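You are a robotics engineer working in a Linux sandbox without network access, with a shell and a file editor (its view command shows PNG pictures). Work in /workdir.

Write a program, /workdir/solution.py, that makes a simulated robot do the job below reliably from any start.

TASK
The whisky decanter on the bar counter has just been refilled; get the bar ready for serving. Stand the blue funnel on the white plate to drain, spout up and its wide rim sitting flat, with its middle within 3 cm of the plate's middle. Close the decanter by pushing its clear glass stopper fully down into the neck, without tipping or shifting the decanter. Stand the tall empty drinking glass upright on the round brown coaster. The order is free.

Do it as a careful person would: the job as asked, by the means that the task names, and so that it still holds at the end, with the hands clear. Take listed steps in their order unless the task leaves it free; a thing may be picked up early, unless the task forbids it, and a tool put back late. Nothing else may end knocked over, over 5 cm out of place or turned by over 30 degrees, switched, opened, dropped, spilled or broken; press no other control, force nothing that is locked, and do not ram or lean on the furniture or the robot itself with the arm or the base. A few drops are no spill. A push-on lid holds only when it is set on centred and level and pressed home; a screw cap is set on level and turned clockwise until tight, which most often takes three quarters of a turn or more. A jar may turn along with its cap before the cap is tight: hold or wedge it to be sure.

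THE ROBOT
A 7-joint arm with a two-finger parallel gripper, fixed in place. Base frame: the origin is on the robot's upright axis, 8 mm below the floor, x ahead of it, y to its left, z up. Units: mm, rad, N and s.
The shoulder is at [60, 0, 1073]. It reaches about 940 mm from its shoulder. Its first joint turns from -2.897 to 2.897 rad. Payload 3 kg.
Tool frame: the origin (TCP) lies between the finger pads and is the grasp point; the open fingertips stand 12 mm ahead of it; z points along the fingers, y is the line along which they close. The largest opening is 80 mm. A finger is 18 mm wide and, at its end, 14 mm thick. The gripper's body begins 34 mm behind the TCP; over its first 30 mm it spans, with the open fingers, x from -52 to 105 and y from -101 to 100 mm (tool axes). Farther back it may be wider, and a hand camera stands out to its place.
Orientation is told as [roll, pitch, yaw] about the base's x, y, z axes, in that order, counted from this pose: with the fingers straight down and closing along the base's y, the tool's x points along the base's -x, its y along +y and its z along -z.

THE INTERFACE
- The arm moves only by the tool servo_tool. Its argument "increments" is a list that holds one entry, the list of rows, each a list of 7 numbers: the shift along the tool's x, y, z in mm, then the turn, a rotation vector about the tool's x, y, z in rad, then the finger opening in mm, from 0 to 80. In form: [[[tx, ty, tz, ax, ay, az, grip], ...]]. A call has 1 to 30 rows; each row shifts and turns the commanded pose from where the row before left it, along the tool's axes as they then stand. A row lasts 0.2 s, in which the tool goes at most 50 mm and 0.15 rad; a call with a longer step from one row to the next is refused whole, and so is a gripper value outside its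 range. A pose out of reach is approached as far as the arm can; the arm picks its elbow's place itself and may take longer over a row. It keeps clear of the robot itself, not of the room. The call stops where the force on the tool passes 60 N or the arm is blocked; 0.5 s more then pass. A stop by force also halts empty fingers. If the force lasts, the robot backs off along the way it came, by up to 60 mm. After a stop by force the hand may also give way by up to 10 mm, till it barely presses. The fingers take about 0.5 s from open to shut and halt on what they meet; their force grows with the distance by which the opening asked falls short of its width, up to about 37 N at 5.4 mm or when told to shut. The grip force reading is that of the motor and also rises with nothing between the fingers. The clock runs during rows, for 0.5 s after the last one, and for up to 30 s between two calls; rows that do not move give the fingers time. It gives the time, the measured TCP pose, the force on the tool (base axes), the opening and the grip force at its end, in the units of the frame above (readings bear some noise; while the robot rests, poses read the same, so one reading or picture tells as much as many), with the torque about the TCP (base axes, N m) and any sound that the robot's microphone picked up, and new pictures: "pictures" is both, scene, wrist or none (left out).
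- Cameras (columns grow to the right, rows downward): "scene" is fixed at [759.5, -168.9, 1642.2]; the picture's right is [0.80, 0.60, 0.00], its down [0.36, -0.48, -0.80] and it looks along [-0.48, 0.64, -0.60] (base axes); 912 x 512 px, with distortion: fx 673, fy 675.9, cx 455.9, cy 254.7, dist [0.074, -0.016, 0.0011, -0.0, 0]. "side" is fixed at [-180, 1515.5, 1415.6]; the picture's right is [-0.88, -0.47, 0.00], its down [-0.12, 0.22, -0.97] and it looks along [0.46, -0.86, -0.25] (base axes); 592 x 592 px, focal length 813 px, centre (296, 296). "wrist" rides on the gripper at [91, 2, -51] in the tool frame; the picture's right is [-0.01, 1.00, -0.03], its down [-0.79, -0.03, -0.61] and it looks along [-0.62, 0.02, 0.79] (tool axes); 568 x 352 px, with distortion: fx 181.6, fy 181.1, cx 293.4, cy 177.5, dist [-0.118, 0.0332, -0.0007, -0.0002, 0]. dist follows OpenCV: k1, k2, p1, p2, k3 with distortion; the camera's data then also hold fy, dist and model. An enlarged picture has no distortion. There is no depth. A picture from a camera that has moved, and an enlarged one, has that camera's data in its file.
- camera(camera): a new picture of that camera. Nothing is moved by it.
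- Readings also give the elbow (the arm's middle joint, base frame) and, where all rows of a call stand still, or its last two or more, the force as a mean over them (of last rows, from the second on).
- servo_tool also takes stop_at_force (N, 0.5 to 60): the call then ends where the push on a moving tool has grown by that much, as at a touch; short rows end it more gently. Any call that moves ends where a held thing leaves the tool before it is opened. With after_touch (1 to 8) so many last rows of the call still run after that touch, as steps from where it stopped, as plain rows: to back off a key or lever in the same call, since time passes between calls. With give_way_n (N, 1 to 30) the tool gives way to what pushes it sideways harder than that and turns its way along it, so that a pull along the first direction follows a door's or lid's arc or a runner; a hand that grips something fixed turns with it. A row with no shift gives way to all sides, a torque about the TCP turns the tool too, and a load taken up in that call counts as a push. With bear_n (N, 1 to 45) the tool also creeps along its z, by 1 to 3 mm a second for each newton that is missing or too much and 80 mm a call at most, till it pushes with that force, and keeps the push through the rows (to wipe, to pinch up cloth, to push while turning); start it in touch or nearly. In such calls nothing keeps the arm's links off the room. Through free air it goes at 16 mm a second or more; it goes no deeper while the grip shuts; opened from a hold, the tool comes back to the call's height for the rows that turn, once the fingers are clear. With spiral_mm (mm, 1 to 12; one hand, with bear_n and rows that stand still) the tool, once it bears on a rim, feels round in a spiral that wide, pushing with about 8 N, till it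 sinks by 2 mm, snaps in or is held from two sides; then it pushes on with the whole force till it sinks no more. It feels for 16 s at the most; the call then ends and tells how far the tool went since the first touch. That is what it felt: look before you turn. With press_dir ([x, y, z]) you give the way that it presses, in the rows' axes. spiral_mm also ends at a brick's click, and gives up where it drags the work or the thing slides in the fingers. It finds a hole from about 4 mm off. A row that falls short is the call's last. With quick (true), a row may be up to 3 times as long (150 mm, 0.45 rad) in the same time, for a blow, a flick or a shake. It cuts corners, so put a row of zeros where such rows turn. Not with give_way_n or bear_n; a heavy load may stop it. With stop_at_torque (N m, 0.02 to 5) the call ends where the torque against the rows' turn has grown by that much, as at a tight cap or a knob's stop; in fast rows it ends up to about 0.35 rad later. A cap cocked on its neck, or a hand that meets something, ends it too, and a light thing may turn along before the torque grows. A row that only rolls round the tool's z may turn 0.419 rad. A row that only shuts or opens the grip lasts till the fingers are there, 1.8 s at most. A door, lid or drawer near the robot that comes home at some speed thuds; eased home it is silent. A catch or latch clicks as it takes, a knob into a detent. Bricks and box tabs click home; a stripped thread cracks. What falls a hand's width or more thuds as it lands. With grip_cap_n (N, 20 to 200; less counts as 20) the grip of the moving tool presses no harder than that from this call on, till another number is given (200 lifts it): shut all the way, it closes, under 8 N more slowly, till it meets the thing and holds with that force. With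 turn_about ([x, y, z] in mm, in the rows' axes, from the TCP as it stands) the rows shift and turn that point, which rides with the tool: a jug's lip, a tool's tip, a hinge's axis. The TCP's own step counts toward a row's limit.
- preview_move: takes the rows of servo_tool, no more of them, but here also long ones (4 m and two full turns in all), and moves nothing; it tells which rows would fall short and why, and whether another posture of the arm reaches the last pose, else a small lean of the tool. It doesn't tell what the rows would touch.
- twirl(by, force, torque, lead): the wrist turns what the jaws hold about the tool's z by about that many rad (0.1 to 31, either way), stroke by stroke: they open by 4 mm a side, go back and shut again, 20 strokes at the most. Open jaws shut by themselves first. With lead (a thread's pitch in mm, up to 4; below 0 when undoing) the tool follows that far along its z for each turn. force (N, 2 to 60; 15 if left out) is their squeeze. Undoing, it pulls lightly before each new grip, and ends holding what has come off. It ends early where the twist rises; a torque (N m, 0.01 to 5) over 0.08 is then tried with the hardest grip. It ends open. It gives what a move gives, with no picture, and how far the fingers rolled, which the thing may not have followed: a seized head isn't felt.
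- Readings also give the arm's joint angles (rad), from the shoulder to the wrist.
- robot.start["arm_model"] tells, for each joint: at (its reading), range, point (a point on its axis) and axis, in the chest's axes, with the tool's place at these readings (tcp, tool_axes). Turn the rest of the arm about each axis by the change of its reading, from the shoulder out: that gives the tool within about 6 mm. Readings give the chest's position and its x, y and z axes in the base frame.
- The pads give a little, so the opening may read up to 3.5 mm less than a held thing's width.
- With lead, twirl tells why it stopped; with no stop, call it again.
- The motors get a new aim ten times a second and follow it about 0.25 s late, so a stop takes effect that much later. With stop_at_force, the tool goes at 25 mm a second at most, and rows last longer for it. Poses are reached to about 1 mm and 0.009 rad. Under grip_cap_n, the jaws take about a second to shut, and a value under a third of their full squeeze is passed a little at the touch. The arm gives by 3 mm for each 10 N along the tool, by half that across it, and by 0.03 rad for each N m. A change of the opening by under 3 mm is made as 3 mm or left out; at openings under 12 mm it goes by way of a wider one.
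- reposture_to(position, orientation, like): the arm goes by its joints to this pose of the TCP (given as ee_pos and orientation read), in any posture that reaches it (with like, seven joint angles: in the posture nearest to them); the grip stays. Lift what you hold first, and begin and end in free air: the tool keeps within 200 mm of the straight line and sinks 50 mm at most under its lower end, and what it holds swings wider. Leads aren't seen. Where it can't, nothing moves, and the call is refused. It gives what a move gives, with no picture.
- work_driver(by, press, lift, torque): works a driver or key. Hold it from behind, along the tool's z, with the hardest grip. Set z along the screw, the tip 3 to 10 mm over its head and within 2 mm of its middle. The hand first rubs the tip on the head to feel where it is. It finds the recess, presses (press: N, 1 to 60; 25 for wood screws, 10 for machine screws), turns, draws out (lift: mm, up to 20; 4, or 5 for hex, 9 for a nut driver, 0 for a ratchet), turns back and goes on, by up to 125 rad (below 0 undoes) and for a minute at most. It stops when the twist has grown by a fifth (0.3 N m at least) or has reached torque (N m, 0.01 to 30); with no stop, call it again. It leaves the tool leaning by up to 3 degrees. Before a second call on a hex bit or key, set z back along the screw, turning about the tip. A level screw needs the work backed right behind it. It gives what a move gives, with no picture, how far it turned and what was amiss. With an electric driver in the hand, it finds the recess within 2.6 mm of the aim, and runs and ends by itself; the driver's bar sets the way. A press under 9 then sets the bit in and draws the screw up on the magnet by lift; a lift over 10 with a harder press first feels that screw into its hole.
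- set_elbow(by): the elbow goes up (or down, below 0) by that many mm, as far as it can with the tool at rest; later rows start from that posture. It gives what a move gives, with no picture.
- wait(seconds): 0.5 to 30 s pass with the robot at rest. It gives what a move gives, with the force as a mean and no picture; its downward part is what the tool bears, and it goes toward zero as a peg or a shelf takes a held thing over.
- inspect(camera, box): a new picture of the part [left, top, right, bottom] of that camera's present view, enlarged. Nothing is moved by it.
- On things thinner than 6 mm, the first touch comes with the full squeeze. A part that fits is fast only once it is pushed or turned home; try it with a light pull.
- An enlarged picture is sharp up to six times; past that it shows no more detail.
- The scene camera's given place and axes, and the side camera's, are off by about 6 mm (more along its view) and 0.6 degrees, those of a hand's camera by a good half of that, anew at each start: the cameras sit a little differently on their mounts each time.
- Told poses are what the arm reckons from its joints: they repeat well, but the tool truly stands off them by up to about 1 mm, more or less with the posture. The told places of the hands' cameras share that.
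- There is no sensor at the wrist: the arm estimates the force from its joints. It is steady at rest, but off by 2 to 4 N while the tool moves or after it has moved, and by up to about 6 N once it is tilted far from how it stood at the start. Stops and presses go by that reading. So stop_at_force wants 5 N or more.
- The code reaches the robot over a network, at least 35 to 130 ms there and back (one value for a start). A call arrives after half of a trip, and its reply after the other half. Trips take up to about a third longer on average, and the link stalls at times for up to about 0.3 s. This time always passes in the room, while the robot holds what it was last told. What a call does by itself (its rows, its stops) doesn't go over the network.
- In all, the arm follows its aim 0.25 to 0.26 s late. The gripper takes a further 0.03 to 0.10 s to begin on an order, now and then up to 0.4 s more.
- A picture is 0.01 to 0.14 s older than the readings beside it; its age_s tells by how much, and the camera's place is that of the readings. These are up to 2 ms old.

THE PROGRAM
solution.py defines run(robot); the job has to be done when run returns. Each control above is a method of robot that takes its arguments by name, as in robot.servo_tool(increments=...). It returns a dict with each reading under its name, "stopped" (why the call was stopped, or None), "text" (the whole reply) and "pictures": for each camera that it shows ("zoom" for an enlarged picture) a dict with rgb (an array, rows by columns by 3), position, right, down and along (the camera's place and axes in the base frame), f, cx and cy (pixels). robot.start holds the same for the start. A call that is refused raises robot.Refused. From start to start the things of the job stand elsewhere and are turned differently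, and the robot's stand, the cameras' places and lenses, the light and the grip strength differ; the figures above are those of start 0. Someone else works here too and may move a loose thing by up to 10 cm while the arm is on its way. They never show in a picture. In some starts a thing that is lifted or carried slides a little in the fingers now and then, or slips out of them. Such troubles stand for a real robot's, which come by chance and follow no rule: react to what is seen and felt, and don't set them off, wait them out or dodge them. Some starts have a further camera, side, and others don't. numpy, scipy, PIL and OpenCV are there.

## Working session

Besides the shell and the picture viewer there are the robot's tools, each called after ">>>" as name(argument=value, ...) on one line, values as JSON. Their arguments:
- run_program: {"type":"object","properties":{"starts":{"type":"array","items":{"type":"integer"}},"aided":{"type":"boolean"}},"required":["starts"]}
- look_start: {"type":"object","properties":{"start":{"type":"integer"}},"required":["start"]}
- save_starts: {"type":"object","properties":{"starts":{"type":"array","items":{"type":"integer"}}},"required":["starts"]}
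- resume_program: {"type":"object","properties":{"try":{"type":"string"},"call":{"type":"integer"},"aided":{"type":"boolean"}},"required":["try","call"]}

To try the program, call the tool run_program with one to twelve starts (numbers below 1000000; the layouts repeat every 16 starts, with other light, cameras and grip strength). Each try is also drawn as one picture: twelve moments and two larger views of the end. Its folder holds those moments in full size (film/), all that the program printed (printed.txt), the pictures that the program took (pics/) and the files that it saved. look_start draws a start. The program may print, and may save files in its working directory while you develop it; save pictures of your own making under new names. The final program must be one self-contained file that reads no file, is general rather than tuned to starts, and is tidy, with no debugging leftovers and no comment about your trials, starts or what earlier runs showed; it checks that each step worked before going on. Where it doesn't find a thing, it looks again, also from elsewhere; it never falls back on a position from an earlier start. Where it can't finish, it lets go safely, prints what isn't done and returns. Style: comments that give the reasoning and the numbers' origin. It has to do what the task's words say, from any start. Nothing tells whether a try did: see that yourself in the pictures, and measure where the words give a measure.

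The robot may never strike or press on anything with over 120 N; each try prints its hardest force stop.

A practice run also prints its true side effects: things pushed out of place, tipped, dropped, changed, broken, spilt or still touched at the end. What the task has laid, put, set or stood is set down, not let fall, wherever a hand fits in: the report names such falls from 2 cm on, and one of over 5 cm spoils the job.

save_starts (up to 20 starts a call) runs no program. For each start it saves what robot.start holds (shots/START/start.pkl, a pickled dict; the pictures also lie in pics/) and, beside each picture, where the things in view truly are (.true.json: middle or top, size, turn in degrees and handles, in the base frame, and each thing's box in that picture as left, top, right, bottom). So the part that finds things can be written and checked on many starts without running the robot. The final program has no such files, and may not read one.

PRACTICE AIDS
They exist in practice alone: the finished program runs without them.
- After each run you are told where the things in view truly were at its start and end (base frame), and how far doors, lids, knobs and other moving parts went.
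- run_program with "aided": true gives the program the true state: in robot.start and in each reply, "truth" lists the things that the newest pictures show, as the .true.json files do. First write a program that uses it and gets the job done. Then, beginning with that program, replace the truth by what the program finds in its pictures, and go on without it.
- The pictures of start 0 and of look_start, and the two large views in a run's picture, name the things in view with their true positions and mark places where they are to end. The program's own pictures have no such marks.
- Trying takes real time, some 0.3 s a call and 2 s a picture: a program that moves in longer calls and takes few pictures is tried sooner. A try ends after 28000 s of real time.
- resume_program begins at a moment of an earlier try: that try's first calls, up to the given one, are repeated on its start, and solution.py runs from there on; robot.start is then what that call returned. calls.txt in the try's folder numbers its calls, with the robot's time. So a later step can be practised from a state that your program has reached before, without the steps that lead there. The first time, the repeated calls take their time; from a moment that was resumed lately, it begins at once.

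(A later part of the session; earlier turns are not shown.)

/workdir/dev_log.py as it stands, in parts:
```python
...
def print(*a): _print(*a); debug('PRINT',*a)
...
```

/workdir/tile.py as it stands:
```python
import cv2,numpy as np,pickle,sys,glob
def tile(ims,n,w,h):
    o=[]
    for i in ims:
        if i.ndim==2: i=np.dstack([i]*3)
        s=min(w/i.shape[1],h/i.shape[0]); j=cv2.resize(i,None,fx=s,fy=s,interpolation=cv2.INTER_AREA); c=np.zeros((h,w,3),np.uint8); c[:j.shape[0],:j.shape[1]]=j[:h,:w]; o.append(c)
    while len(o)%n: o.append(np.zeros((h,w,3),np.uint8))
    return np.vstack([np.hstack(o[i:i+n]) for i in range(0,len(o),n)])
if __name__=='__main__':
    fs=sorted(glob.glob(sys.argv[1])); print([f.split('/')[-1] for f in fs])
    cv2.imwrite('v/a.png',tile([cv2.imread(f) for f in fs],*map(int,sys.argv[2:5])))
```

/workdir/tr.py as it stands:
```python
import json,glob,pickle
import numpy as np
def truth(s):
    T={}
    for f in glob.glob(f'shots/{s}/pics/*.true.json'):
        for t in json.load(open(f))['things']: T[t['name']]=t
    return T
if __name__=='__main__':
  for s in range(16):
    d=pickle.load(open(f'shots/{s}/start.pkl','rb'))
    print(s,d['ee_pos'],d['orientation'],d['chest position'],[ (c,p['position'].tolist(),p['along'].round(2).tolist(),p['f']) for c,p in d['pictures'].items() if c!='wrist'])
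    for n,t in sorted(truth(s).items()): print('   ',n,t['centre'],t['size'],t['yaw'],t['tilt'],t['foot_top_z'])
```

```bash
cd /workdir && cat src/00_head.py src/10_kin.py src/40_things.py
```

```text
"""Get the bar ready: glass on the coaster, funnel on the plate, stopper in the decanter.

The hand camera surveys the counter.  Each thing is found by matching its
shape, a solid of revolution, in several pictures at once; the same outlines
correct the cameras' mounting errors.  All else on the counter becomes a
height map that, with the wall cabinet, the moves are planned around.  Every
thing is looked at again just before it is touched, is set down by feel, and is
checked in a further survey; what has slipped or been moved is taken up anew.

Units: mm, rad, N.  Places are in the base frame unless they are called
(u, v, w): along the counter's front edge, toward the wall, and above the top.
"""
from contextlib import suppress
from itertools import product

import cv2
import numpy as np
from scipy import ndimage
from scipy.spatial.transform import Rotation

UP = np.array([0.0, 0.0, 1.0])


class Trouble(Exception):
    """A step did not work out; the text tells what was seen or felt."""


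# Pictures that show too little leave a fit without data; that counts as trouble too.
MISHAPS = (Trouble, ValueError, cv2.error)


def unit(v):
    return v / np.maximum(np.linalg.norm(v, axis=-1, keepdims=True), 1e-9)


def apart(a, b):
    """The horizontal distance between points."""
    return np.linalg.norm((a - b)[..., :2], axis=-1)


def level(angle):
    """Horizontal unit vectors at these angles from the x axis."""
    return np.stack([np.cos(angle), np.sin(angle), np.zeros_like(angle)], -1)


def ramp(x, low, high):
    """0 at low, 1 at high, straight between and level beyond."""
    return np.clip((x - low) / (high - low), 0, 1)


def turn(vector):
    """The matrix of a rotation vector."""
    return Rotation.from_rotvec(vector).as_matrix()


# ---------------------------------------------------------------- the arm's shape

SHOULDER = np.array([60.0, 0.0, 1073.0])
FINGERS_DOWN = np.diag([-1.0, 1.0, -1.0])    # the tool's axes at orientation 0

# Link lengths, as the points of arm_model give them.  Both long links are
# cranked at the elbow, and the last joint's axis passes beside the wrist.
UPPER_ARM, FOREARM, CRANK, WRIST_OFFSET, HAND_LENGTH = 316.0, 384.0, 82.5, 88.0, 207.2

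# Balls (x, y, z, radius) that cover the links, each in the frame that
# link_frames gives it.  The forearm bulges to its left beside the wrist.
LINK_BALLS = [
    [(0, 0, 130, 62), (0, 0, 220, 62), (82, 40, 316, 66), (82, -40, 316, 66)],
    [(0, 0, -300, 62), (0, 0, -230, 58), (0, 45, -170, 52), (0, 80, -110, 42),
     (0, 88, -55, 42), (0, 78, 0, 54), (0, 5, 0, 56)],
    [(45, 0, 0, 50), (88, 0, -36, 50), (88, 0, 10, 50), (88, 0, 55, 48), (88, 0, 88, 48)],
    # The hand, in the tool frame: body, the grip above it, the box on its
    # back, and the camera with its bracket.
    [(0, y, z, 28) for y in (-78, -39, 0, 39, 78) for z in (-60, -100)]
    + [(0, -72, -122, 30), (-32, 0, -62, 32), (55, 0, -85, 22), (98, 0, -62, 28)],
]


def axes_of(orientation):
    """The tool's axes, as columns, for a told roll, pitch and yaw."""
    return Rotation.from_euler("xyz", orientation).as_matrix() @ FINGERS_DOWN


def about(axis, angle):
    """Matrices that turn about the x (0), y (1) or z (2) axis."""
    angle = np.asarray(angle, float)
    i, j = (axis + 1) % 3, (axis + 2) % 3
    m = np.zeros(angle.shape + (3, 3))
    m[..., axis, axis] = 1
    m[..., i, i] = m[..., j, j] = np.cos(angle)
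    m[..., j, i] = np.sin(angle)
    m[..., i, j] = -m[..., j, i]
    return m


def bearing(point):
    """The direction in which a point lies from the arm's upright axis."""
    point = np.asarray(point)
    return np.arctan2(point[..., 1] - SHOULDER[1], point[..., 0] - SHOULDER[0])


def hand_axes(heading, tilt, roll):
    """Fingers leaning by tilt from straight down toward heading.  At roll 0
    the camera trails under them, at roll -pi it rides on top."""
    return about(2, heading) @ about(1, -np.asarray(tilt)) @ FINGERS_DOWN @ about(2, roll)


# A stance is a tool pose in terms that suit the arm: distance from its upright
# axis, bearing, height, heading less bearing, sideways lean, tilt and roll.
RADIAL, BEARING, HEIGHT, SWING, LEAN, TILT, ROLL = range(7)


def stance_at(tcp, heading, tilt, roll, lean=0.0):
    return np.stack(np.broadcast_arrays(
        apart(tcp, SHOULDER), bearing(tcp), tcp[..., 2], heading - bearing(tcp), lean, tilt, roll), -1)


def stance_of(tcp, axes, heading, rough_roll):
    """The stance for a pose.  Of the rolls that lie whole turns apart, it has the nearest."""
    lean, back, spin = Rotation.from_matrix(about(2, -heading) @ axes @ FINGERS_DOWN).as_euler("XYZ").T
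    return stance_at(tcp, heading, -back, 2 * np.pi * np.round((rough_roll + spin) / (2 * np.pi)) - spin, lean)


def pose_of(stance):
    """The TCP and the tool's axes."""
    radial, toward, height, swing, lean, tilt, roll = np.moveaxis(stance, -1, 0)
    return (SHOULDER * (1, 1, 0) + radial[..., None] * level(toward) + height[..., None] * UP,
            about(2, toward + swing) @ about(0, lean) @ hand_axes(0, tilt, roll))


def raised(stance, by):
    return stance + by * np.eye(7)[HEIGHT]


def link_frames(q):
    """(origin, axes) of upper arm, forearm, wrist and tool at joint angles q."""
    q = np.moveaxis(np.asarray(q, float), -1, 0)
    upper = about(2, q[0]) @ about(1, q[1]) @ about(2, q[2])
    bent = upper @ about(1, q[3])
    wrist = SHOULDER + upper @ [CRANK, 0, UPPER_ARM] + bent @ [-CRANK, 0, FOREARM]
    fore = bent @ about(2, q[4])
    head = fore @ about(1, q[5])
    tcp = wrist + head @ [-WRIST_OFFSET, 0, HAND_LENGTH]
    return [(SHOULDER + 0 * tcp, upper), (wrist, fore), (wrist, head * [-1, -1, 1]),
            (tcp, head @ about(2, q[6]))]


def finger_balls(opening):
    """Balls over each finger: its 14 by 18 mm end, and its thicker root."""
    return [(0, side * (opening / 2 + y), z, radius) for side in (-1, 1)
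            for y, z, radius in ((6, 3, 11), (13, -20, 15))]


def arm_balls(q, riders=()):
    """Middles and radii of the balls that cover the arm and the hand's body,
    and of further ones that ride in the tool frame."""
    links = LINK_BALLS[:3] + [LINK_BALLS[3] + list(riders)]
    middles = [origin[..., None, :] + np.array(balls)[:, :3] @ np.swapaxes(axes, -1, -2)
               for (origin, axes), balls in zip(link_frames(q), links)]
    return np.concatenate(middles, -2), np.concatenate(links)[:, 3]


def posture(stance):
    """Joint angles for stances, elbow up; NaN if out of reach.  With the whole
    arm in one upright plane they have a closed form.  Newton steps then add the
    sideways part of the hand's lean, twisting the arm as little as they can."""
    tcp, axes = pose_of(stance)
    toward, zero = stance[..., BEARING], 0 * stance[..., BEARING]
    pitch = np.arctan2((axes[..., 2] * level(toward)).sum(-1), -axes[..., 2, 2])
    out = stance[..., RADIAL] - HAND_LENGTH * np.sin(pitch) - WRIST_OFFSET * np.cos(pitch)
    up = tcp[..., 2] - SHOULDER[2] + HAND_LENGTH * np.cos(pitch) - WRIST_OFFSET * np.sin(pitch)
    a, b = np.hypot(UPPER_ARM, CRANK), np.hypot(FOREARM, CRANK)
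    span = np.hypot(out, up).clip(150, a + b - 2)
    rise = np.arccos((span**2 + a * a - b * b) / (2 * span * a)) + np.arctan(CRANK / UPPER_ARM)
    fall = np.arccos((span**2 + b * b - a * a) / (2 * span * b)) + np.arctan(CRANK / FOREARM)
    slope = np.arctan2(out, up)
    q = plain = np.stack([toward, slope - rise, zero, rise + fall, zero, np.pi - pitch - slope - fall,
                          stance[..., ROLL] - stance[..., SWING] * np.cos(pitch)], -1)
    lever = 300.0               # weighs a miss in rad against one in mm
    for steps_left in (3, 2, 1, 0):
        (shoulder, upper), (wrist, fore), _, (tool, tool_axes) = link_frames(q)
        miss = np.concatenate([(tcp - tool) / lever, np.cross(tool_axes, axes, axis=-2).sum(-1) / 2], -1)
        if not steps_left:
            return np.where(np.linalg.norm(miss, axis=-1, keepdims=True) < 0.01, q, np.nan)
        pivots = np.stack([shoulder] * 3 + [shoulder + upper @ [CRANK, 0, UPPER_ARM], wrist, wrist, tool], -2)
        spins = np.stack([UP + 0 * tool, level(q[..., 0] + np.pi / 2), upper[..., 2], upper[..., 1],
                          fore[..., 2], fore[..., 1], tool_axes[..., 2]], -2)
        effect = np.concatenate([np.cross(spins, tool[..., None, :] - pivots) / lever, spins], -1)
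        jacobian = np.swapaxes(effect, -1, -2)
        wanted = miss[..., None] + jacobian @ (q - plain)[..., None]
        q = plain + (effect @ np.linalg.solve(jacobian @ effect + 1e-6 * np.eye(6), wanted))[..., 0]


# ---------------------------------------------------------------- the things

# Profiles as (radius, height) from foot to top, read off enlarged pictures and
# split into convex parts.  The outline fit corrects each thing's size.
PROFILES = {
    "funnel": [[(57.3, 0), (57.3, 6), (55, 7), (8.5, 72)], [(8.5, 72), (5.8, 125)]],
    "coaster": [[(47.8, 0), (47.8, 7)]],
    "plate": [[(60, 0), (99.8, 19)]],
    "glass": [[(28.5, 0), (32, 145)]],
    "decanter": [[(40, 0), (45, 10), (45, 122), (18, 160)], [(18, 160), (16.5, 196)],
                 [(16.5, 196), (22, 204.5), (20, 207)]],
    "stopper": [[(8.8, 0), (11.2, 22)], [(18, 22), (19.3, 23.5), (12, 31)],
                [(12, 31), (23.6, 44), (24, 59.5), (12.5, 72.5), (6.5, 76)]],
}
BALL_HEIGHT, BALL_RADIUS, PLUG_LENGTH = 52.0, 23.0, 22.0     # the stopper's
FACETS = 10                                                  # round the stopper
# A toppled stopper rests on ball and collar, on its ball's girdle or upper slope, or on
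# its head.  By its profile, its axis then leans so far and its ball lies so much lower.
TOPPLED_LEANS, TOPPLED_DROP = (1.36, 1.55, 2.29, np.pi), 27.0
TAB = 20.0                                                   # beyond the funnel's rim
RIM_RADIUS = 31.0                                            # mid-wall of the glass

# What each thing is to end on, and how high its foot then is over the top.
SEATS = {"glass": ("coaster", 7.0), "funnel": ("plate", 5.0), "stopper": ("decanter", 185.0)}


def ring(radius, height, count=24, start=0.0):
    """Points round a level circle about the z axis."""
    return radius * level(start + 2 * np.pi * np.arange(count) / count) + height * UP


class Thing:
    """One thing of the job.  Its state is x, y, its foot's height over the top,
    its turn (to a corner of the stopper, to the funnel's tab) and its relative size.
    Two more entries, a level rotation vector, lean it about the point of its axis at
    BALL_HEIGHT; its foot then counts as lying plumb under that point."""

    def __init__(self, name, counter, place, lift=0.0, score=0.0):
        self.name, self.counter, self.score = name, counter, score
        self.state = np.array([place[0], place[1], lift, 0.0, 1.0, 0.0, 0.0])
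        self.doubt = np.array([8, 8, 0, 0.3 * (name == "stopper"), 0.03]) * (lift >= 0)

    @property
    def foot(self):
        return self.state[:3] + self.counter.height * UP

    @property
    def height(self):
        return PROFILES[self.name][-1][-1][1] * self.state[4]

    @property
    def radius(self):
        return max(r for part in PROFILES[self.name] for r, _ in part) * self.state[4]

    @property
    def pivot(self):
        return self.foot + self.state[4] * BALL_HEIGHT * UP

    @property
    def lean(self):
        return np.array([*self.state[5:], 0])

    @property
    def toppled(self):
        return np.linalg.norm(self.lean) > 0.8

    @property
    def upended(self):
        return np.linalg.norm(self.lean) > 1.9

    @property
    def axes(self):
        return turn(self.lean) @ about(2, self.state[3])

    def to_base(self, local):
        return self.pivot + self.state[4] * (local - BALL_HEIGHT * UP) @ self.axes.T

    def parts(self):
        """The corners of each convex part, in the thing's own frame."""
        sides = FACETS if self.name == "stopper" else 48
        return [np.vstack([ring(r, h, sides) for r, h in part]) for part in PROFILES[self.name]]

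    def distance(self, points):
        """Signed distance from the thing, read from a chart of its cross-section."""
        section = np.zeros((600, 300), np.uint8)
        for part in PROFILES[self.name]:
            corners = np.array([(0, part[0][1]), *part, (0, part[-1][1])]) * self.state[4]
            cv2.fillPoly(section, [(corners + (0, 200)).round().astype(np.int32)], 1)
        chart = ndimage.distance_transform_edt(1 - section) - ndimage.distance_transform_edt(section)
        x, y, z = np.moveaxis((points - self.to_base([0, 0, 0])) @ self.axes, -1, 0)
        return chart[(z + 200).clip(0, 599).astype(int), np.hypot(x, y).clip(0, 299).astype(int)]

    def outline(self, view):
        """Points (own frame) on the lines that show well in this view, and the
        outward normals of those lines in the picture."""
        parts = {"glass": [ring(RIM_RADIUS, 145, 48)], "plate": [ring(99.8, 19, 48)],
                 "decanter": self.parts()[-1:]}.get(self.name, self.parts())
        hulls = []
        for corners in parts:
            pixels = view.project(self.to_base(corners)).astype(np.float32)
            order = cv2.convexHull(pixels, returnPoints=False)[:, 0]
            hulls.append((corners[order], pixels[order]))
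        # Where two parts meet, or one covers the other, there is no outline.
        margin = min(1.5 * view.scale(self.foot), 2)
        points, normals = [], []
        for corners, pixels in hulls:
            sides = np.roll(pixels, -1, 0) - pixels
            run = np.r_[0, np.cumsum(np.linalg.norm(sides, axis=1))]
            at = np.interp((np.arange(64) + 0.5) / 64 * run[-1], run, np.arange(len(run)))
            i, share = np.minimum(at.astype(int), len(sides) - 1), (at % 1)[:, None]
            free = [all(cv2.pointPolygonTest(other, p.tolist(), True) < -margin
                        for _, other in hulls if other is not pixels)
                    for p in pixels[i] + share * sides[i]]
            points.append((corners[i] + share * (np.roll(corners, -1, 0) - corners)[i])[free])
            normals.append((unit(sides[i])[:, ::-1] * (1, -1))[free])
        return np.vstack(points), np.vstack(normals)


# ---------------------------------------------------------------- finding them

def prepare(view, counter, point):
    """Adds the maps, each from 0 to 1, by which things near point are known."""
    backdrop(view, counter)
    red, green, blue = np.moveaxis(view.tint, -1, 0)
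    view.blue = ramp(blue - red, 0.4, 0.8) * ramp(blue - green, 0.15, 0.35)
    view.brown = ramp(-green, 0.35, 0.7) * ramp(red - green, -0.05, 0.12)
    view.solid = ramp(contrast(view.tint), 0.25, 0.6)
    # Clear glass shows only as thin dark lines, where it mirrors the dim room.
    width = max(int(10 * view.scale(point)), 4) | 1
    dip = cv2.morphologyEx(view.grey, cv2.MORPH_BLACKHAT, disc(min(width, 41)))
    view.lines = cv2.GaussianBlur(ramp(dip, 0.04, 0.25), (0, 0), min(1.3 * view.scale(point), 9))
    return view


def disc(width):
    return cv2.getStructuringElement(cv2.MORPH_ELLIPSE, (width, width))


def likeness(name, view, feet):
    """How much this view looks as if the thing stood at each of the feet."""
    def at(image, offsets):
        return sample(image, view.project(feet[:, None] + offsets))

    def mean(image, *offsets):
        return np.mean([at(image, each).mean(1) for each in offsets], 0)

    def axis(*heights):
        return np.outer(heights, UP)

    sight = unit(feet + BALL_HEIGHT * UP - view.place)
    side = unit(np.cross(sight, UP))[:, None]

    def flanks(radius, *heights):
        return np.concatenate([axis(*heights) + radius * side, axis(*heights) - radius * side], 1)

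    def round_ball(radius):
        x, y, _ = ring(radius, 0, 20).T[..., None]
        return BALL_HEIGHT * UP + x * side + y * np.cross(side, sight[:, None])

    if name == "funnel":
        return (mean(view.blue, ring(48, 6, 12), axis(60, 80, 95, 110))
                - mean(view.blue, ring(70, 0, 12), flanks(24, 110, 125)))
    if name == "coaster":
        return mean(view.brown, ring(41, 7, 12), ring(20, 7, 5)) - mean(view.brown, ring(59, 3, 12))
    if name == "plate":
        inner, rim, outer = (at(view.grey, ring(r, 18, 20)) for r in (78, 92, 106))
        return (ramp(abs(rim - outer), 0.02, 0.15) - ramp(abs(rim - inner), 0.05, 0.25)).mean(1)
    if name == "glass":
        rim = at(view.lines, ring(RIM_RADIUS, 145, 20)) - at(view.lines, ring(RIM_RADIUS - 9, 145, 20))
        return (ramp(rim, 0, 0.4).mean(1) - 0.5 * mean(view.lines, ring(RIM_RADIUS + 9, 145, 10))
                - 0.5 * mean(view.solid, axis(40, 70, 100)))
    if name == "decanter":
        whisky = mean(view.brown, ring(22, 22, 8)) - mean(view.brown, flanks(54, 10, 25))
        neck = mean(view.lines, ring(20.5, 205, 12), flanks(15.5, 168, 180, 192))
        return 0.4 * whisky + neck - 0.5 * mean(view.lines, flanks(27, 185, 195, 205))
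    edge = ramp(at(view.lines, round_ball(BALL_RADIUS - 1)), 0, 0.5).mean(1)
    return (edge - 1.5 * mean(view.lines, round_ball(BALL_RADIUS + 9))
            - 0.5 * mean(view.solid, round_ball(10)[:, ::4]))


def search(name, views, counter, near=None, span=130.0, lift=0.0, others=()):
    """The thing at the best place that none of the others takes up, on the whole
    bay or within span of near.  The worst third of the views is
    left out: there it may be hidden by, or seen against, another thing."""
    if near is None:
        low, high = (0, 0), (BAY_WIDTH + 250, FAR_WALL - 20)
    else:
        low, high = counter.to_local(near)[:2] - span, counter.to_local(near)[:2] + span
    telling = {"glass": 145, "decanter": 200, "stopper": BALL_HEIGHT}.get(name, 10) * UP

    def scores(feet):
        table = np.array([np.where(view.sees(view.project(feet + telling)),
                                   likeness(name, view, feet), -9) for view in views])
        count = np.maximum(np.ceil((table > -9).sum(0) * 2 / 3), np.ceil(len(views) / 3))
        ranked = np.maximum(-np.sort(-table, 0), 0)
        return (ranked * (np.arange(len(views))[:, None] < count)).sum(0) / count

    step = 5.0 if name in ("glass", "decanter", "stopper") else 8.0
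    feet = counter.to_base(mesh(*map(np.arange, low, high, (step, step)), lift)).reshape(-1, 3)
    for other in others:
        if other.height > 30 and other.state[2] < 30:
            feet = feet[apart(feet, other.foot) > other.radius + 10]
    fine = mesh(*[np.linspace(-0.4, 0.4, 5) * step] * 2).reshape(-1, 3)
    feet = (feet[np.argsort(-scores(feet))[:20], None] + fine).reshape(-1, 3)
    score = scores(feet)
    return Thing(name, counter, feet[score.argmax()], lift, score.max())


def may_lean(thing, others):
    """Whether it stands, as after a slip, across the edge of the plate or the coaster."""
    return thing.name in ("funnel", "glass") and any(
        TAB < apart(thing.foot, flat.foot) < thing.radius + flat.radius + TAB + 5
        for flat in others if flat.name in ("plate", "coaster"))


def tab_direction(funnel, views):
    """The direction in which blue shows just outside the funnel's rim."""
    count = 72
    blue = [sample(view.blue, view.project(funnel.to_base(ring(57 + TAB / 2, 3, count))))
            for view in views]
    # The cone hides a different part of that ring in each view; the tab is blue in all.
    agreed = np.median(blue, 0) + 0.3 * np.mean(blue, 0) + np.percentile(blue, 25, 0)
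    return 2 * np.pi * ndimage.gaussian_filter1d(agreed, 1.5, mode="wrap").argmax() / count


# ---------------------------------------------------------------- measuring them

def counter_outline(counter, view):
    """Like Thing.outline, for the front and left edges of the top."""
    points, normals = [], []
    for start, end, inward in COUNTER_EDGES[:2]:
        line = np.linspace((*start, 0), (*end, 0), 40)
        pixels = view.project(counter.to_base(line))
        normal = unit(np.gradient(pixels, axis=0))[:, ::-1] * (1, -1)
        inside = view.project(counter.to_base(line + (*inward, 0))) - pixels
        points.append(line[1:-1])
        normals.append((-normal * np.sign((normal * inside).sum(1, keepdims=True)))[1:-1])
    return np.vstack(points), np.vstack(normals)


def trace(model, view, reach):
    """Follows the model's outline in the view, up to reach mm to either side.
    Gives the outline's points, their normals, the pixels where the picture has
    them, and how clear each of these is (0 to 1)."""
    name = getattr(model, "name", "counter")
    points, normals = counter_outline(model, view) if name == "counter" else model.outline(view)
    places = model.to_base(points)
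    pixels, scale = view.project(places), min(view.scale(places.mean(0)), 12)
    step = 0.5
    span = max(reach * scale, 1.5)
    offsets = step * np.arange(-int(span / step) - 8, int(span / step) + 9)
    across = pixels[:, None] + offsets[:, None] * normals[:, None]
    along = normals[:, None, ::-1] * (1, -1)
    rgb = np.mean([sample(view.rgb, across + k * along) for k in (-1.5, -0.5, 0.5, 1.5)], 0) + 8.0
    rgb = rgb**2                # undo the gamma, or blurred dark things look too small
    light = rgb.mean(2).max(1, keepdims=True)
    profile = (rgb[..., 0] - rgb[..., 2] if name == "funnel" else rgb.mean(2)) / light
    if name == "glass":         # a dark line as wide as the 2 mm wall
        blur = max(1.0 * scale, 1.0) / step
        response = 3 * blur**2 * ndimage.gaussian_filter1d(profile, blur, order=2)
    else:                       # a step to lighter, or less blue, outside
        response = 4 / step * ndimage.gaussian_filter1d(profile, 0.8 / step, order=1)
        response = {"counter": -response, "plate": 2 * abs(response)}.get(name, response)
    peak = (response > np.roll(response, 1, 1)) & (response >= np.roll(response, -1, 1))
    appeal = np.sqrt(response.clip(0)) * peak * (abs(offsets) <= span) * (1 - 0.4 * (offsets / span) ** 2)
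    best = appeal.argmax(1).clip(1, len(offsets) - 2)
    before, top, after = (response[np.arange(len(best)), best + k] for k in (-1, 0, 1))
    shift = offsets[best] + step * (0.5 * (before - after) / (before - 2 * top + after - 1e-9)).clip(-1, 1)
    clear = ramp(top, 0.07, 0.4) * (appeal.max(1) > 0) * view.sees(across).all(1)
    return points, normals, pixels + shift[:, None] * normals, clear


def adjust(models, views, unknowns, reaches):
    """Fits the models' outlines to the views.  Each unknown is (array, doubt):
    the array is changed in place, and doubt tells how far off each of its
    entries may be at the outset (0: not at all).  Gives, for each model, the
    share of its outline that the pictures bear out."""
    free = [(array, i, doubt[i]) for array, doubt in unknowns for i in np.flatnonzero(doubt)]
    moved = np.zeros(len(free))                 # so far, in units of doubt
    for reach in reaches:
        traces = [(model, view, *trace(model, view, reach)) for model in models for view in views]
        traces = [t for t in traces if np.count_nonzero(t[-1]) >= 8]
        if not traces:
            return [0.0] * len(models)
        scales = [min(view.scale(model.to_base(points).mean(0)), 12) for model, view, points, *_ in traces]

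        def misses():
            return np.concatenate([((view.project(model.to_base(points)) - found) * normals).sum(1) / scale
                                   for (model, view, points, normals, found, _), scale in zip(traces, scales)])

        miss, slopes = misses(), []
        for array, i, doubt in free:
            array[i] += 0.01 * doubt
            slopes.append((misses() - miss) / 0.01)
            array[i] -= 0.01 * doubt
        slopes = np.array(slopes).T
        # Half a pixel plus the profiles' own error; neighbours along a line err alike.
        noise = np.concatenate([np.full(len(t[2]), 0.4 + 0.5 / scale) for t, scale in zip(traces, scales)])
        clear = np.concatenate([t[-1] for t in traces])
        change = np.zeros(len(free))
        for tolerance in np.geomspace(reach, reach / 5, 8):
            stray = (miss + slopes @ change) / np.maximum(tolerance, noise)
            weight = 0.25 * clear / noise**2 / (1 + stray**2) ** 2
            change = -np.linalg.solve(slopes.T @ (weight[:, None] * slopes) + np.eye(len(free)),
                                      slopes.T @ (weight * miss) + moved)
        for (array, i, doubt), amount in zip(free, change):
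            array[i] += amount * doubt
        moved += change
    owner = np.concatenate([np.full(len(t[2]), models.index(t[0])) for t in traces])
    borne = (clear > 0) & (abs(miss + slopes @ change) < 1.5 * noise)
    return [borne[owner == k].mean() if k in owner else 0.0 for k in range(len(models))]


def edge_match(thing, view, shifts):
    """For each shift of the thing and each point of its outline: how strong an edge
    the picture has there, light or dark, and how well it runs along (both 0 to 1),
    and whether the point is in sight."""
    points, normals = thing.outline(view)
    places = thing.to_base(points)
    blur = np.clip(0.35 * view.scale(places.mean(0)), 0.7, 3)
    slope = blur * np.dstack(np.gradient(cv2.GaussianBlur(view.grey, (0, 0), blur))[::-1])
    pixels = view.project(places + shifts[:, None])
    slopes, seen = sample(slope.astype(np.float32), pixels), view.sees(pixels)
    strength = np.linalg.norm(slopes, axis=-1)
    return seen * strength / (strength + 0.015), (unit(slopes) * normals).sum(-1) ** 8, seen


def best_shift(thing, view, shifts):
    """The shift that matches best, however the stopper's facets are turned, and the
    share of the outline that it matches.  A mere scrap of outline doesn't count in full."""
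    scores = []
    for _ in range(5 if thing.name == "stopper" else 1):
        strength, along, seen = edge_match(thing, view, shifts)
        scores.append((strength * along).mean(1) / np.maximum(seen.mean(1), 0.4))
        thing.state[3] += (thing.name == "stopper") * 2 * np.pi / FACETS / 5
    return shifts[np.max(scores, 0).argmax()], np.max(scores)


def fit_stopper(stopper, views):
    """Fits the stopper to these close views, first on a grid of places and, if it lies
    low, of leans.  Gives the share of its outline that they bear out."""
    shifts = mesh(*[np.arange(-15, 15.1, 1.5)] * 2).reshape(-1, 3)

    def match(lean):
        stopper.state[5:] = lean
        matches = [edge_match(stopper, view, shifts) for view in views]
        return sum((strength * (along - 0.27)).sum(1) for strength, along, _ in matches)   # 0.27 is chance

    leans = np.vstack([ring(lean, 0, 36)[:, :2] for lean in TOPPLED_LEANS] if stopper.state[2] < 0 else [(0, 0)])
    scores = np.array([match(lean) for lean in leans])
    stopper.state[5:] = leans[scores.max(1).argmax()]
    stopper.state[:3] += shifts[scores.max(0).argmax()]
    debug("lay", stopper.state[5:], scores.max())
    return adjust([stopper], views, [(stopper.state, (3, 3, 1, 0.3, 0.02, 0.1, 0.1))], (3, 2, 2))[0]


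# Mounting errors as the robot's description gives them: shift, then turn.
CAMERA_DOUBT = {"wrist": (3, 3, 5, 0.007, 0.007, 0.007), "scene": (6, 6, 12, 0.011, 0.011, 0.011),
                "side": (6, 6, 12, 0.011, 0.011, 0.011)}
```

```bash
cd /workdir && cat src/50_plan.py src/55_grips.py; sed -n 1,165p src/60_robot.py
```

```text
# ---------------------------------------------------------------- planning

# The post on the robot's stand, as the side camera shows it: x, y and radius.
POST = (-175.0, 190.0, 50.0)
# The joints' ranges less a margin.  The second is held to where the elbow stays
# off the robot's back, the fourth to just short of a stretched arm (0.47).
JOINT_LOW = np.array([-2.7, -1.0, -2.7, 0.66, -2.7, -0.45, -3.55])
JOINT_HIGH = np.array([2.7, 1.65, 2.7, 2.9, 2.7, 3.0, 1.95])
# Roughly how far the hand's corners move for one unit of each entry of a stance.
STANCE_MM = np.array([1, 600, 1, 200, 200, 200, 120])


def outside(*beyond):
    """Signed distance to a box, from how far a point lies beyond it on each axis."""
    beyond = np.array(beyond)
    return np.sqrt((beyond.clip(0) ** 2).sum(0)) + beyond.max(0).clip(None, 0)


class Space:
    """Distances to the furniture, to the clutter and to the given things."""

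    def __init__(self, counter, clutter, things):
        self.counter = counter
        solid = MAP_WS < clutter[..., None]
        self.field = np.full(solid.shape, 300.0)
        if solid.any():
            self.field = CELL * np.where(solid, 0.5 - ndimage.distance_transform_edt(solid),
                                         ndimage.distance_transform_edt(~solid) - 0.5)
        spots = counter.to_base(mesh(MAP_US, MAP_VS)[:, :, None] + np.outer(MAP_WS, UP))
        for thing in things:
            # The height of a flat thing is well known, so it needs less margin.
            self.field = np.minimum(self.field, thing.distance(spots) + 8 * (thing.height < 30))

    def gaps(self, q, riders):
        """The free space round each ball of the arm at joint angles q."""
        middles, radii = arm_balls(q, riders)
        u, v, w = local = np.moveaxis(self.counter.to_local(middles), -1, 0)
        index = [(x - line[0]) / CELL for x, line in zip(local, (MAP_US, MAP_VS, MAP_WS))]
        things = (ndimage.map_coordinates(self.field, index, order=1, mode="nearest")
                  + np.maximum(MAP_VS[0] - v, w - MAP_WS[-1]).clip(0))
        aside = abs(u - CABINET_WIDTH / 2) - CABINET_WIDTH / 2 - 10
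        # The cabinet's two doors begin 35 mm above its underside.  Each may stand
        # 20 degrees ajar, and their handles stand out by 35 mm in the middle.
        doors = CABINET_FRONT + 0.36 * aside.clip(None, 0) - 35 * ramp(-aside, 240, 280)
        # The post's head is out of the cameras' sight; it gets twice the room.
        post = POST[2] * (1 + ramp(middles[..., 2], 1470, 1520))
        return np.min([things, WALL - v, outside(-u, -v, w) + 15,
                       outside(aside, CABINET_FRONT - v, CABINET_UNDERSIDE - w),
                       outside(aside, doors - v, CABINET_UNDERSIDE + 35 - w),
                       np.linalg.norm(middles[..., :2] - POST[:2], axis=-1) - post], 0) - radii

    def risk(self, stances, riders):
        """A cost and the least gap (far below 0 if the stance can't be taken).  The cost
        grows e-fold for each 10 mm less room, near the joints' limits, and with twist."""
        q = np.nan_to_num(posture(stances))
        # Each link, and all that rides on the hand, counts by its nearest ball.
        gaps = np.minimum.reduceat(self.gaps(q, riders), np.cumsum([0, *map(len, LINK_BALLS)]), axis=-1)
        slack = np.minimum(q - JOINT_LOW, JOINT_HIGH - q)
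        cost = ((2 * np.exp(-gaps.clip(0) / 10) - gaps.clip(None, 0) / 2).sum(-1)
                + (0.5 * np.exp(-slack.clip(0) / 0.06) - 100 * slack.clip(None, 0)).sum(-1)
                + 0.2 * (q[..., 2] ** 2 + q[..., 4] ** 2))
        return cost, np.where(slack.min(-1) > -0.05, gaps.min(-1), -999)

    def route(self, start, goal, riders, carrying=False):
        """Stances, close together, along a roomy way from start to goal.  Three
        via points are bred by the cross-entropy method.  While carrying, the hand
        turns only about the vertical, so the load stays upright, and it keeps low."""
        def through(vias, count):
            ends = np.broadcast_to([start, goal], vias.shape[:-2] + (2, 7))
            knots = np.concatenate([ends[..., :1, :], vias, ends[..., 1:, :]], -2)
            return np.maximum(1 - abs(np.linspace(0, 4, count)[:, None] - np.arange(5)), 0) @ knots

        def price(paths):
            steps = np.linalg.norm(np.diff(paths, axis=-2) * STANCE_MM, axis=-1)
            cost = self.risk(paths, riders)[0][..., 1:]
            height = carrying * (paths[..., 1:, HEIGHT] - floor) / 600
            return (steps * (cost + height + 0.05)).sum(-1) / 100 + 2 * cost.max(-1)

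        floor = min(start[HEIGHT], goal[HEIGHT])
        at_ends = self.risk(np.array([start, goal]), riders)[1].min()
        best = np.linspace(start, goal, 161)
        random = np.random.default_rng(0)
        # First guesses: points inside the straight way, then points out to its ends;
        # each as they are, drawn back toward the robot, lifted, and both.
        for attempt, (line, up, back) in enumerate(product((best[40:121:40], best[::80]), (0, 100), (0, 150))):
            if self.risk(best, riders)[1].min() > min(at_ends - 2, 40 - 4 * attempt):
                break
            vias = raised(line, up) - back * np.eye(7)[RADIAL]
            spread = np.array([90, 0.15, 60, 0.3, 0.1, 0.25, 0.4]) * ((np.arange(7) < LEAN) | (not carrying))
            elite = vias[None]
            for _ in range(20):
                brood = np.vstack([elite[:4], vias + spread * random.normal(size=(80, 3, 7))])
                brood[..., RADIAL] = brood[..., RADIAL].clip(280)
                brood[..., HEIGHT] = brood[..., HEIGHT].clip(floor)
                elite = brood[np.argsort(price(through(brood, 29)))[:10]]
                vias, spread = elite.mean(0), 0.45 * spread + 0.55 * elite.std(0)
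            best = min(best, through(elite[0], 161), through(vias, 161), key=price)
        if self.risk(best, riders)[1].min() < max(min(at_ends - 4, 3), -40):
            raise Trouble("there is no clear way for the arm")
        return best

    def clearing(self):
        """A bare spot of the top, well off its edge, where a low hand has room to lean back."""
        cells = mesh(MAP_US, MAP_VS)
        handy = (abs(cells - (360, 160, 0)) <= (240, 60, 0)).all(-1)
        spots = self.counter.to_base(cells[handy])
        cost = self.risk(stance_at(spots + 25 * UP, bearing(spots), 0.6, -np.pi), finger_balls(80))[0]
        return spots[np.argmin(cost + 5 * np.exp(-self.field.min(2)[handy] / 25))]


# ---------------------------------------------------------------- ways to hold the things

SLIDE = 12.0        # room that is left for a load that slides down in the fingers
FINGERTIPS = 12.0   # they stand so far ahead of the TCP,
PADS = 3.0          # and the middle of the 18 mm pads so far


class Grip:
    """How a thing is to sit in a hand with this tilt and roll.  The pads close
    level and above its centre of mass, so that it hangs upright by itself."""

    swings = np.linspace(-1.6, 1.6, 41)     # the headings that are tried, less the bearing

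    def __init__(self, thing, tilt, roll):
        self.thing, self.tilt, self.roll = thing, tilt, roll
        # Set when it is taken: the stance, the thing's turn in the hand, the fingers' gap.
        self.origin = self.spin = self.gap = None
        self.slid = 0.0
        pads, self.width, balls = self.shape()
        # So far above the grasp the fingertips clear the thing's top by 20 mm.
        self.hover = thing.height - pads[2] + 32
        axes = hand_axes(0, tilt, roll)
        self.foot = (0, 0, PADS) - pads @ axes
        self.balls = np.array([(*(self.foot + ball[:3] @ axes), ball[3]) for ball in np.array(balls)])

    def shape(self):
        """Where the pads' middle goes, the width there, and balls that cover the
        thing.  Places count from its foot, with x along the hand's heading."""
        thing = self.thing
        if thing.name == "glass":
            # As deep as leaves 4 mm between the near rim and the palm, which is
            # 37 mm behind the pads' middle.  That middle stays 4 mm short of the axis.
            depth = (33 - (thing.radius - 3) * np.sin(self.tilt)) / np.cos(self.tilt)
            return (np.array([-4, 0, thing.height - min(depth, 20)]), 2 * thing.radius,
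                    [(*p, 4) for p in ring(26, 4, 8)] + [(0, 0, h, 34) for h in (36, 75, 115)])
        if thing.name == "funnel":
            # By the middle of its spout.  The tab may stand out on any side.
            return ((thing.height - 29) * UP, 14.0,
                    [(*p, 5) for p in (*ring(73, 5, 14), *ring(40, 5, 4))] + [(0, 0, 36, 34)])
        # Low on its ball's girdle, so that the pads stay on that if it slides.
        return ((thing.height - 30) * UP, 2 * BALL_RADIUS,
                [(0, 0, BALL_HEIGHT, 25), (0, 0, 24, 19), (0, 0, 10, 11), (0, 0, 10 - SLIDE, 10)])

    @property
    def failing(self):
        """The thing is leaving the pads, and hangs too low for anything to be under it."""
        return self.slid > 22 and self.thing.state[2] < 30

    def slide(self, by):
        """Notes that the thing has slid down in the fingers."""
        shift = -by * UP @ hand_axes(0, self.tilt, self.roll)
        self.slid += by
        self.foot += shift
        self.balls[:, :3] += shift

    def stance(self, foot, heading):
        """The stance that has the thing's foot there."""
        return stance_at(foot - hand_axes(heading, self.tilt, self.roll) @ self.foot,
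                         heading, self.tilt, self.roll)

    def taking(self, heading):
        """The stance at the thing itself.  The hand leans along with it, so that
        both come upright together."""
        tcp, axes = pose_of(self.stance(self.thing.foot, heading))
        pivot, tipped = self.thing.pivot, turn(self.thing.lean)
        return stance_of(pivot + (tcp - pivot) @ tipped.T, tipped @ axes, heading, self.roll)

    def headings(self):
        """Those with which the thing can be taken."""
        return bearing(self.thing.foot) + self.swings

    def best_taking(self, space):
        """Cost, least gap and heading of the roomiest way to come down on the thing."""
        return self._roomiest(self.taking(self.headings()), space)

    def best_placing(self, foot, space):
        """Likewise, for setting it down with its foot there."""
        return self._roomiest(self.stance(foot, bearing(foot) + self.swings), space)

    def _roomiest(self, stances, space):
        cost, gap = space.risk(np.linspace(stances, raised(stances, self.hover), 3), finger_balls(80))
        cost = cost.max(0) + 0.04 * stances[:, SWING] ** 2
        best = cost.argmin()
        return cost[best], gap[:, best].min(), stances[best, BEARING] + stances[best, SWING]


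class Push(Grip):
    """Sets the shut fingertips on the stopper's head.  Unlike a hold, they can't
    pull at it as they leave, and a pull of 1 N may undo its fit."""

    def shape(self):
        fingers = hand_axes(0, self.tilt, 0)[:, 2]
        return (self.thing.height * UP - (FINGERTIPS - PADS) * fingers, *super().shape()[1:])


class Righting(Grip):
    """Takes a stopper that lies flat by the middle of its ball, closing across it."""

    def shape(self):
        return (BALL_HEIGHT * self.thing.state[4] * UP, *super().shape()[1:])

    def headings(self):
        x, y, _ = self.thing.lean
        return np.arctan2(-x, y) + 2 * np.pi * np.arange(-2, 2)


class Turnover(Righting):
    """Takes a toppled stopper only to lay it down afresh, with its plug away from
    the robot.  The fingers may close askew by as much as keeps them off its collar.
    If the plug points upward, 0.7 rad tip it into the next lower of its resting poses."""

    def __init__(self, thing, first_tilt, roll, askew):
        self.first_tilt, self.swings = first_tilt, np.array([askew])
        super().__init__(thing, first_tilt - 0.7 * thing.upended, roll)

    def shape(self):
        pads, width, balls = super().shape()
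        plug = [(*(pads + 36 * hand_axes(-self.swings[0], lean, 0)[:, 2]), 17) for lean in (1.6, 2.4)]
        # 4 mm short of the ball's middle, to leave room between plug and palm.
        return pads - 4 * hand_axes(0, self.tilt, 0)[:, 2], width, balls[:1] + plug

    def headings(self):
        if self.thing.axes[2, 2] < -0.95:       # on its head it is the same from all sides
            return bearing(self.thing.foot) + Grip.swings
        return super().headings() + np.pi + self.swings[0]

    def taking(self, heading):
        tcp = self.thing.pivot - (PADS + 4) * hand_axes(heading, self.first_tilt, 0)[..., 2]
        return stance_at(tcp, heading, self.first_tilt, self.roll)

    def fits(self):
        """Whether the plug stays 54 degrees or more off the palm's middle, and the top is
        cleared by the camera (up to a tilt of 0.45) or by the back of the hand (up to 1)."""
        fingers = hand_axes(self.headings()[0], self.first_tilt, 0)[:, 2]
        return fingers @ self.thing.axes[:, 2] < 0.59 and all(
            -1.01 < tilt * np.cos(self.roll) < 0.45 for tilt in (self.first_tilt, self.tilt))


# For each thing: the hand's rolls, its tilts, the tilt that suits best and the
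# cost of leaving that.  The glass stands under the cabinet, so the hand must
# lean; the stopper is pressed straight down, so it should not.
HOLDS = {"glass": ((-np.pi,), np.arange(0.5, 1.26, 0.05), 0.8, 0.5),
         "funnel": ((-np.pi, 0), np.arange(0, 1.01, 0.1), 0.5, 0.3),
         "stopper": ((0,), np.arange(-0.2, 0.56, 0.05), 0.0, 4.0)}


def choose_grip(thing, seat, space):
    """The grip that leaves most room both where the thing is and where it goes."""
    offers = []         # grip, where it takes the thing's foot, and its cost apart from room
    if thing.toppled:
        clearing = space.clearing() - TOPPLED_DROP * UP
        for tilt, roll, askew in product(np.arange(-0.6, 1.01, 0.1), (0, -np.pi), np.linspace(-0.7, 0.7, 5)):
            grip = Turnover(thing, tilt, roll, askew)
            if grip.fits():
                offers.append((grip, clearing, 1.5 + 0.5 * askew**2))
        if not thing.upended:
            offers += [(Righting(thing, tilt, 0), seat, 0) for tilt in np.arange(0.55, 0.91, 0.05)]
    else:
        rolls, tilts, liked, weight = HOLDS[thing.name]
        kind = Push if thing.name == "stopper" and apart(thing.foot, seat) < BALL_RADIUS else Grip
        offers = [(kind(thing, tilt, roll), seat, weight * (tilt - liked) ** 2 + 0.1 * rolls.index(roll))
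                  for roll, tilt in product(rolls, tilts)]
    costs = [grip.best_taking(space)[0] + grip.best_placing(foot, space)[0] + cost for grip, foot, cost in offers]
    return offers[np.argmin(costs)][0]


# ---------------------------------------------------------------- driving the robot

def ask(robot, control, **arguments):
    """Calls one of the robot's controls; a refusal counts as trouble."""
    try:
        return getattr(robot, control)(**arguments)
    except robot.Refused as refusal:
        raise Trouble(f"{control} was refused: {refusal}") from refusal


class Arm:
    """Moves the arm, and keeps track of its readings and of what it holds."""

    def __init__(self, robot):
        self.robot, self.reading = robot, robot.start
        self.opening = 80.0         # as last asked for
        self.swing = 0.0            # likewise; a pose alone doesn't tell it from roll
        self.grip = None
        self.sounds = ""

    @property
    def tcp(self):
        return np.array(self.reading["ee_pos"], float)

    @property
    def axes(self):
        return axes_of(self.reading["orientation"])

    @property
    def joints(self):
        return np.array(self.reading["joint angles"], float)

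    @property
    def gap(self):
        return self.reading["finger_gap"]

    @property
    def force(self):
        return np.array(self.reading["force"], float)

    @property
    def stance(self):
        return stance_of(self.tcp, self.axes, bearing(self.tcp) + self.swing, self.joints[6] + self.swing)

    @property
    def riders(self):
        return finger_balls(self.gap) + (list(self.grip.balls) if self.grip else [])

    def steer(self, stances, **options):
        """One call with a row for each stance.  Gives why it stopped, if it did."""
        tcp, axes, rows = self.tcp, self.axes, []
        for next_tcp, next_axes in zip(*pose_of(np.array(stances))):
            rows.append([*(next_tcp - tcp) @ axes, *Rotation.from_matrix(axes.T @ next_axes).as_rotvec()])
            tcp, axes = next_tcp, next_axes
        self.swing = stances[-1][SWING]
        return self._servo(rows, **options)

    def stand(self, rows, **options):
        return self._servo([[0] * 6] * rows, **options)

    def creep(self, up):
        """Raises the arm's aim by so much, at 0.7 mm (about 2 N of push) a row."""
        rows = int(abs(up) / 0.7) + 1
        return self._servo([[*(up / rows * UP @ self.axes), 0, 0, 0]] * rows)

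    def _servo(self, rows, **options):
        return self._note(ask(self.robot, "servo_tool", **options,
                              increments=[[[*map(float, row), self.opening] for row in rows]]))

    def _note(self, reading):
        """Takes in the reading that a move gave.  Gives why the move stopped, if it did."""
        self.reading = reading
        self.sounds += str(reading.get("heard") or "")
        self._check_hold()
        return reading["stopped"]

    def _check_hold(self):
        """Moves the load along with the hand, and notices if it slides or is gone."""
        grip = self.grip
        if not grip:
            return
        load = grip.thing
        # The funnel's spout thins by 1 mm in 12; up to 0.7 mm is the pads settling.
        sliding = load.name == "funnel" and 0.7 < grip.gap - self.gap < 4
        if sliding:
            grip.slide(12 * (grip.gap - self.gap))
            grip.gap = self.gap
        load.state[:3] += self.tcp + self.axes @ grip.foot - load.foot
        if self.gap < 0.6 * grip.width or "left the tool" in str(self.reading["stopped"]):
            self.grip, load.state[2] = None, 0
            raise Trouble(f"the {load.name} slipped out of the fingers")
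        if sliding and grip.failing:
            raise Trouble("the funnel has slid to the tip of its spout")

    def repose(self, stance):
        """Goes there by the joints, into the planned posture.  False if refused."""
        tcp, axes = pose_of(stance)
        try:
            reading = self.robot.reposture_to(
                position=tcp.tolist(), like=np.nan_to_num(posture(stance)).tolist(),
                orientation=Rotation.from_matrix(axes @ FINGERS_DOWN).as_euler("xyz").tolist())
        except self.robot.Refused:
            return False
        self.swing = stance[SWING]
        if self._note(reading):
            raise Trouble(f"the arm was stopped: {reading['stopped']}")
        return True

    def glide(self, path, step, **options):
        """Follows the path in rows of at most step mm, easing in and out.  If a load
        slides on the way, the rest of the path is raised by as much."""
        slid = self.grip.slid if self.grip else 0
        run = np.r_[0, np.linalg.norm(np.diff(path, axis=0) * STANCE_MM, axis=1).cumsum()]
        for start, end in zip(*(np.linspace(0, run[-1], int(run[-1] / (12 * step)) + 2)[k:] for k in (0, 1))):
            count = int(1.6 * (end - start) / step) + 2
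            at = start + (end - start) * np.sin(np.linspace(0, np.pi / 2, count + 1)[1:]) ** 2
            stances = np.transpose([np.interp(at, run, column) for column in np.transpose(path)])
            if self.grip:
                stances = raised(stances, self.grip.slid - slid)
            stopped = self.steer(stances, **options)
            if stopped or np.linalg.norm(self.tcp - pose_of(stances[-1])[0]) > 8:
                raise Trouble(f"the arm fell short: {stopped}")
            # Rows let the elbow drift off the posture whose clearance was checked.
            if abs(self.joints - posture(stances[-1])).max() > 0.25:
                self.repose(stances[-1])

    def go(self, goal, space):
        """Takes a planned way to the goal: gently with a load, else by the joints."""
        path = space.route(self.stance, goal, self.riders, carrying=bool(self.grip))
        if self.grip:
            return self.glide(path, 14)
        postures, gaps = posture(path), space.risk(path, self.riders)[1]
        here = 0
        while here < len(path) - 1:
            # The longest stride that, made by the joints, keeps as clear as the path.
            for there in range(len(path) - 1, here, -5):
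                stride = np.linspace(self.joints, postures[there], 40)
                if space.gaps(stride, self.riders).min() > min(gaps[here:there + 1].min() - 3, 35):
                    break
            if not self.repose(path[there]):
                self.glide(path[here:there + 1], 16)
            here = there

    def move(self, goal, step=12, **options):
        """A short, straight move."""
        self.glide([self.stance, goal], step, **options)

    def feel_down(self, distance):
        """Sinks until it touches; False if it doesn't within the distance.  The stop
        comes 0.25 s late, so rows of 1.5 mm add about 6 N to the 6 N asked.  The force
        reading can wander by as much, so a touch counts only if a second go ends there too."""
        floor, touched_at = self.tcp[2] - distance, np.inf
        for _ in range(12):
            depths = np.arange(1.5, min(self.tcp[2] - floor + 9, 46), 1.5)
            if self.steer(raised(self.stance, -depths[:, None]), stop_at_force=6):
                if self.tcp[2] > touched_at - 1.5:
                    return True
                touched_at = self.tcp[2]
            if self.tcp[2] < floor:
                break
        return False

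    def set_jaws(self, opening):
        """Three still rows cover the half second that the fingers take."""
        self.opening, self.grip = float(opening), None
```

```bash
cd /workdir && cat > probe.py <<'EOF'
def run(robot):
    seen = {}
    for cam in ("wrist", "scene"):
        for t in robot.camera(camera=cam).get("truth") or []:
            seen[t["name"]] = t
    for n, t in seen.items():
        if n in ("funnel", "side plate", "highball glass"):
            print(n, t["centre"], t["yaw"], "tilt", t["tilt"], t["size"])
    s = robot.start
    print({k: s.get(k) for k in ("ee_pos", "orientation", "finger_gap", "force", "stopped", "heard")})
EOF
cp probe.py solution.py; cat build.sh; ls src/ dev* 2>/dev/null | tail -3; cat lib.py | head -60
```

```text
cd /workdir && cat src/[0-9]*.py dev_log.py > solution.py && python3 -m py_compile solution.py && wc -l solution.py
60_robot.py
70_bar.py
80_jobs.py
import glob,pickle,time,sys
for f in sorted(glob.glob('/workdir/src/[0-9]*.py')): exec(compile(open(f).read(),f,'exec'))
from tile import tile
from tr import truth
np.set_printoptions(precision=2,suppress=True,linewidth=200)
def load(s): return pickle.load(open(f'/workdir/shots/{s}/start.pkl','rb'))
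def load_run(d):
    """log with pictures put back; entries (name, kwargs, reply, last reading)"""
    L=pickle.load(open(d+'/log.pkl','rb')); files={}
    for f in sorted(glob.glob(d+'/pics/*.png')): files.setdefault(f.split('_')[-1][:-4],[]).append(f)
    out=[];rd=None
    for n,kw,r in L:
        if 'joint angles' in r: rd=r
        for c,p in r['pictures'].items(): p['rgb']=cv2.imread(files[c].pop(0))[...,::-1].copy()
        out.append((n,kw,r,rd))
    return out
def views_of(L,err=None):
    err=err or {c:np.zeros(6) for c in('wrist','scene','side')};V=[]
    for i,(n,kw,r,rd) in enumerate(L):
        for c,p in r['pictures'].items():
            cam=kw.get('camera',c);v=View(cam,p,rd,err[cam]);v.zoomed=c=='zoom';v.call=i;v.reading=rd;v.truth=r.get('truth');V.append(v)
    return V,err
def run_truth(L):
    T={}
    for n,kw,r,rd in L:
        for t in r.get('truth') or []: T[t['name']]=t
    return T
NAMES={'funnel':'funnel','plate':'side plate','decanter':'crystal decanter','glass':'highball glass','coaster':'coaster','stopper':'decanter stopper'}
def cached(s,run='007'):
    err,cs,ts=pickle.load(open(f'/workdir/cache/{s}.pkl','rb'))
    L=load_run(f'/workdir/runs/{run}_start{s}');V,err=views_of(L,err);T=run_truth(L);C=Counter(cs);th={}
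    for n,st in ts.items(): th[n]=Thing(n,C,st); th[n].state[:]=st
    Z=[v for v in V if v.zoomed]
    for v in Z: prepare(v,C,C.to_base([350,250,50]))
    return Z,C,th,T
def calibrated(d):
    L=load_run('/workdir/runs/'+d);V,err=views_of(L)
    W=[v for v in V if v.zoomed and v.camera=='wrist'][:7]
    C,_=find_counter([v for v in V if not v.zoomed and v.camera!='side'][:4]);adjust([C],W,[(C.state,(20,20,15,0.05))],(30,15,6))
    T0=run_truth(L[:W[-1].call+1]);th={n:Thing(n,C,T0[NAMES[n]]['centre']) for n in('glass','coaster','plate','decanter')}
    adjust([C,*th.values()],W,[(C.state,(10,10,10,0.03)),(W[0].error,CAMERA_DOUBT['wrist'])]+[(t.state,t.doubt) for t in th.values()],(10,5,3,2,2))
    return L,V,W,C,th
```

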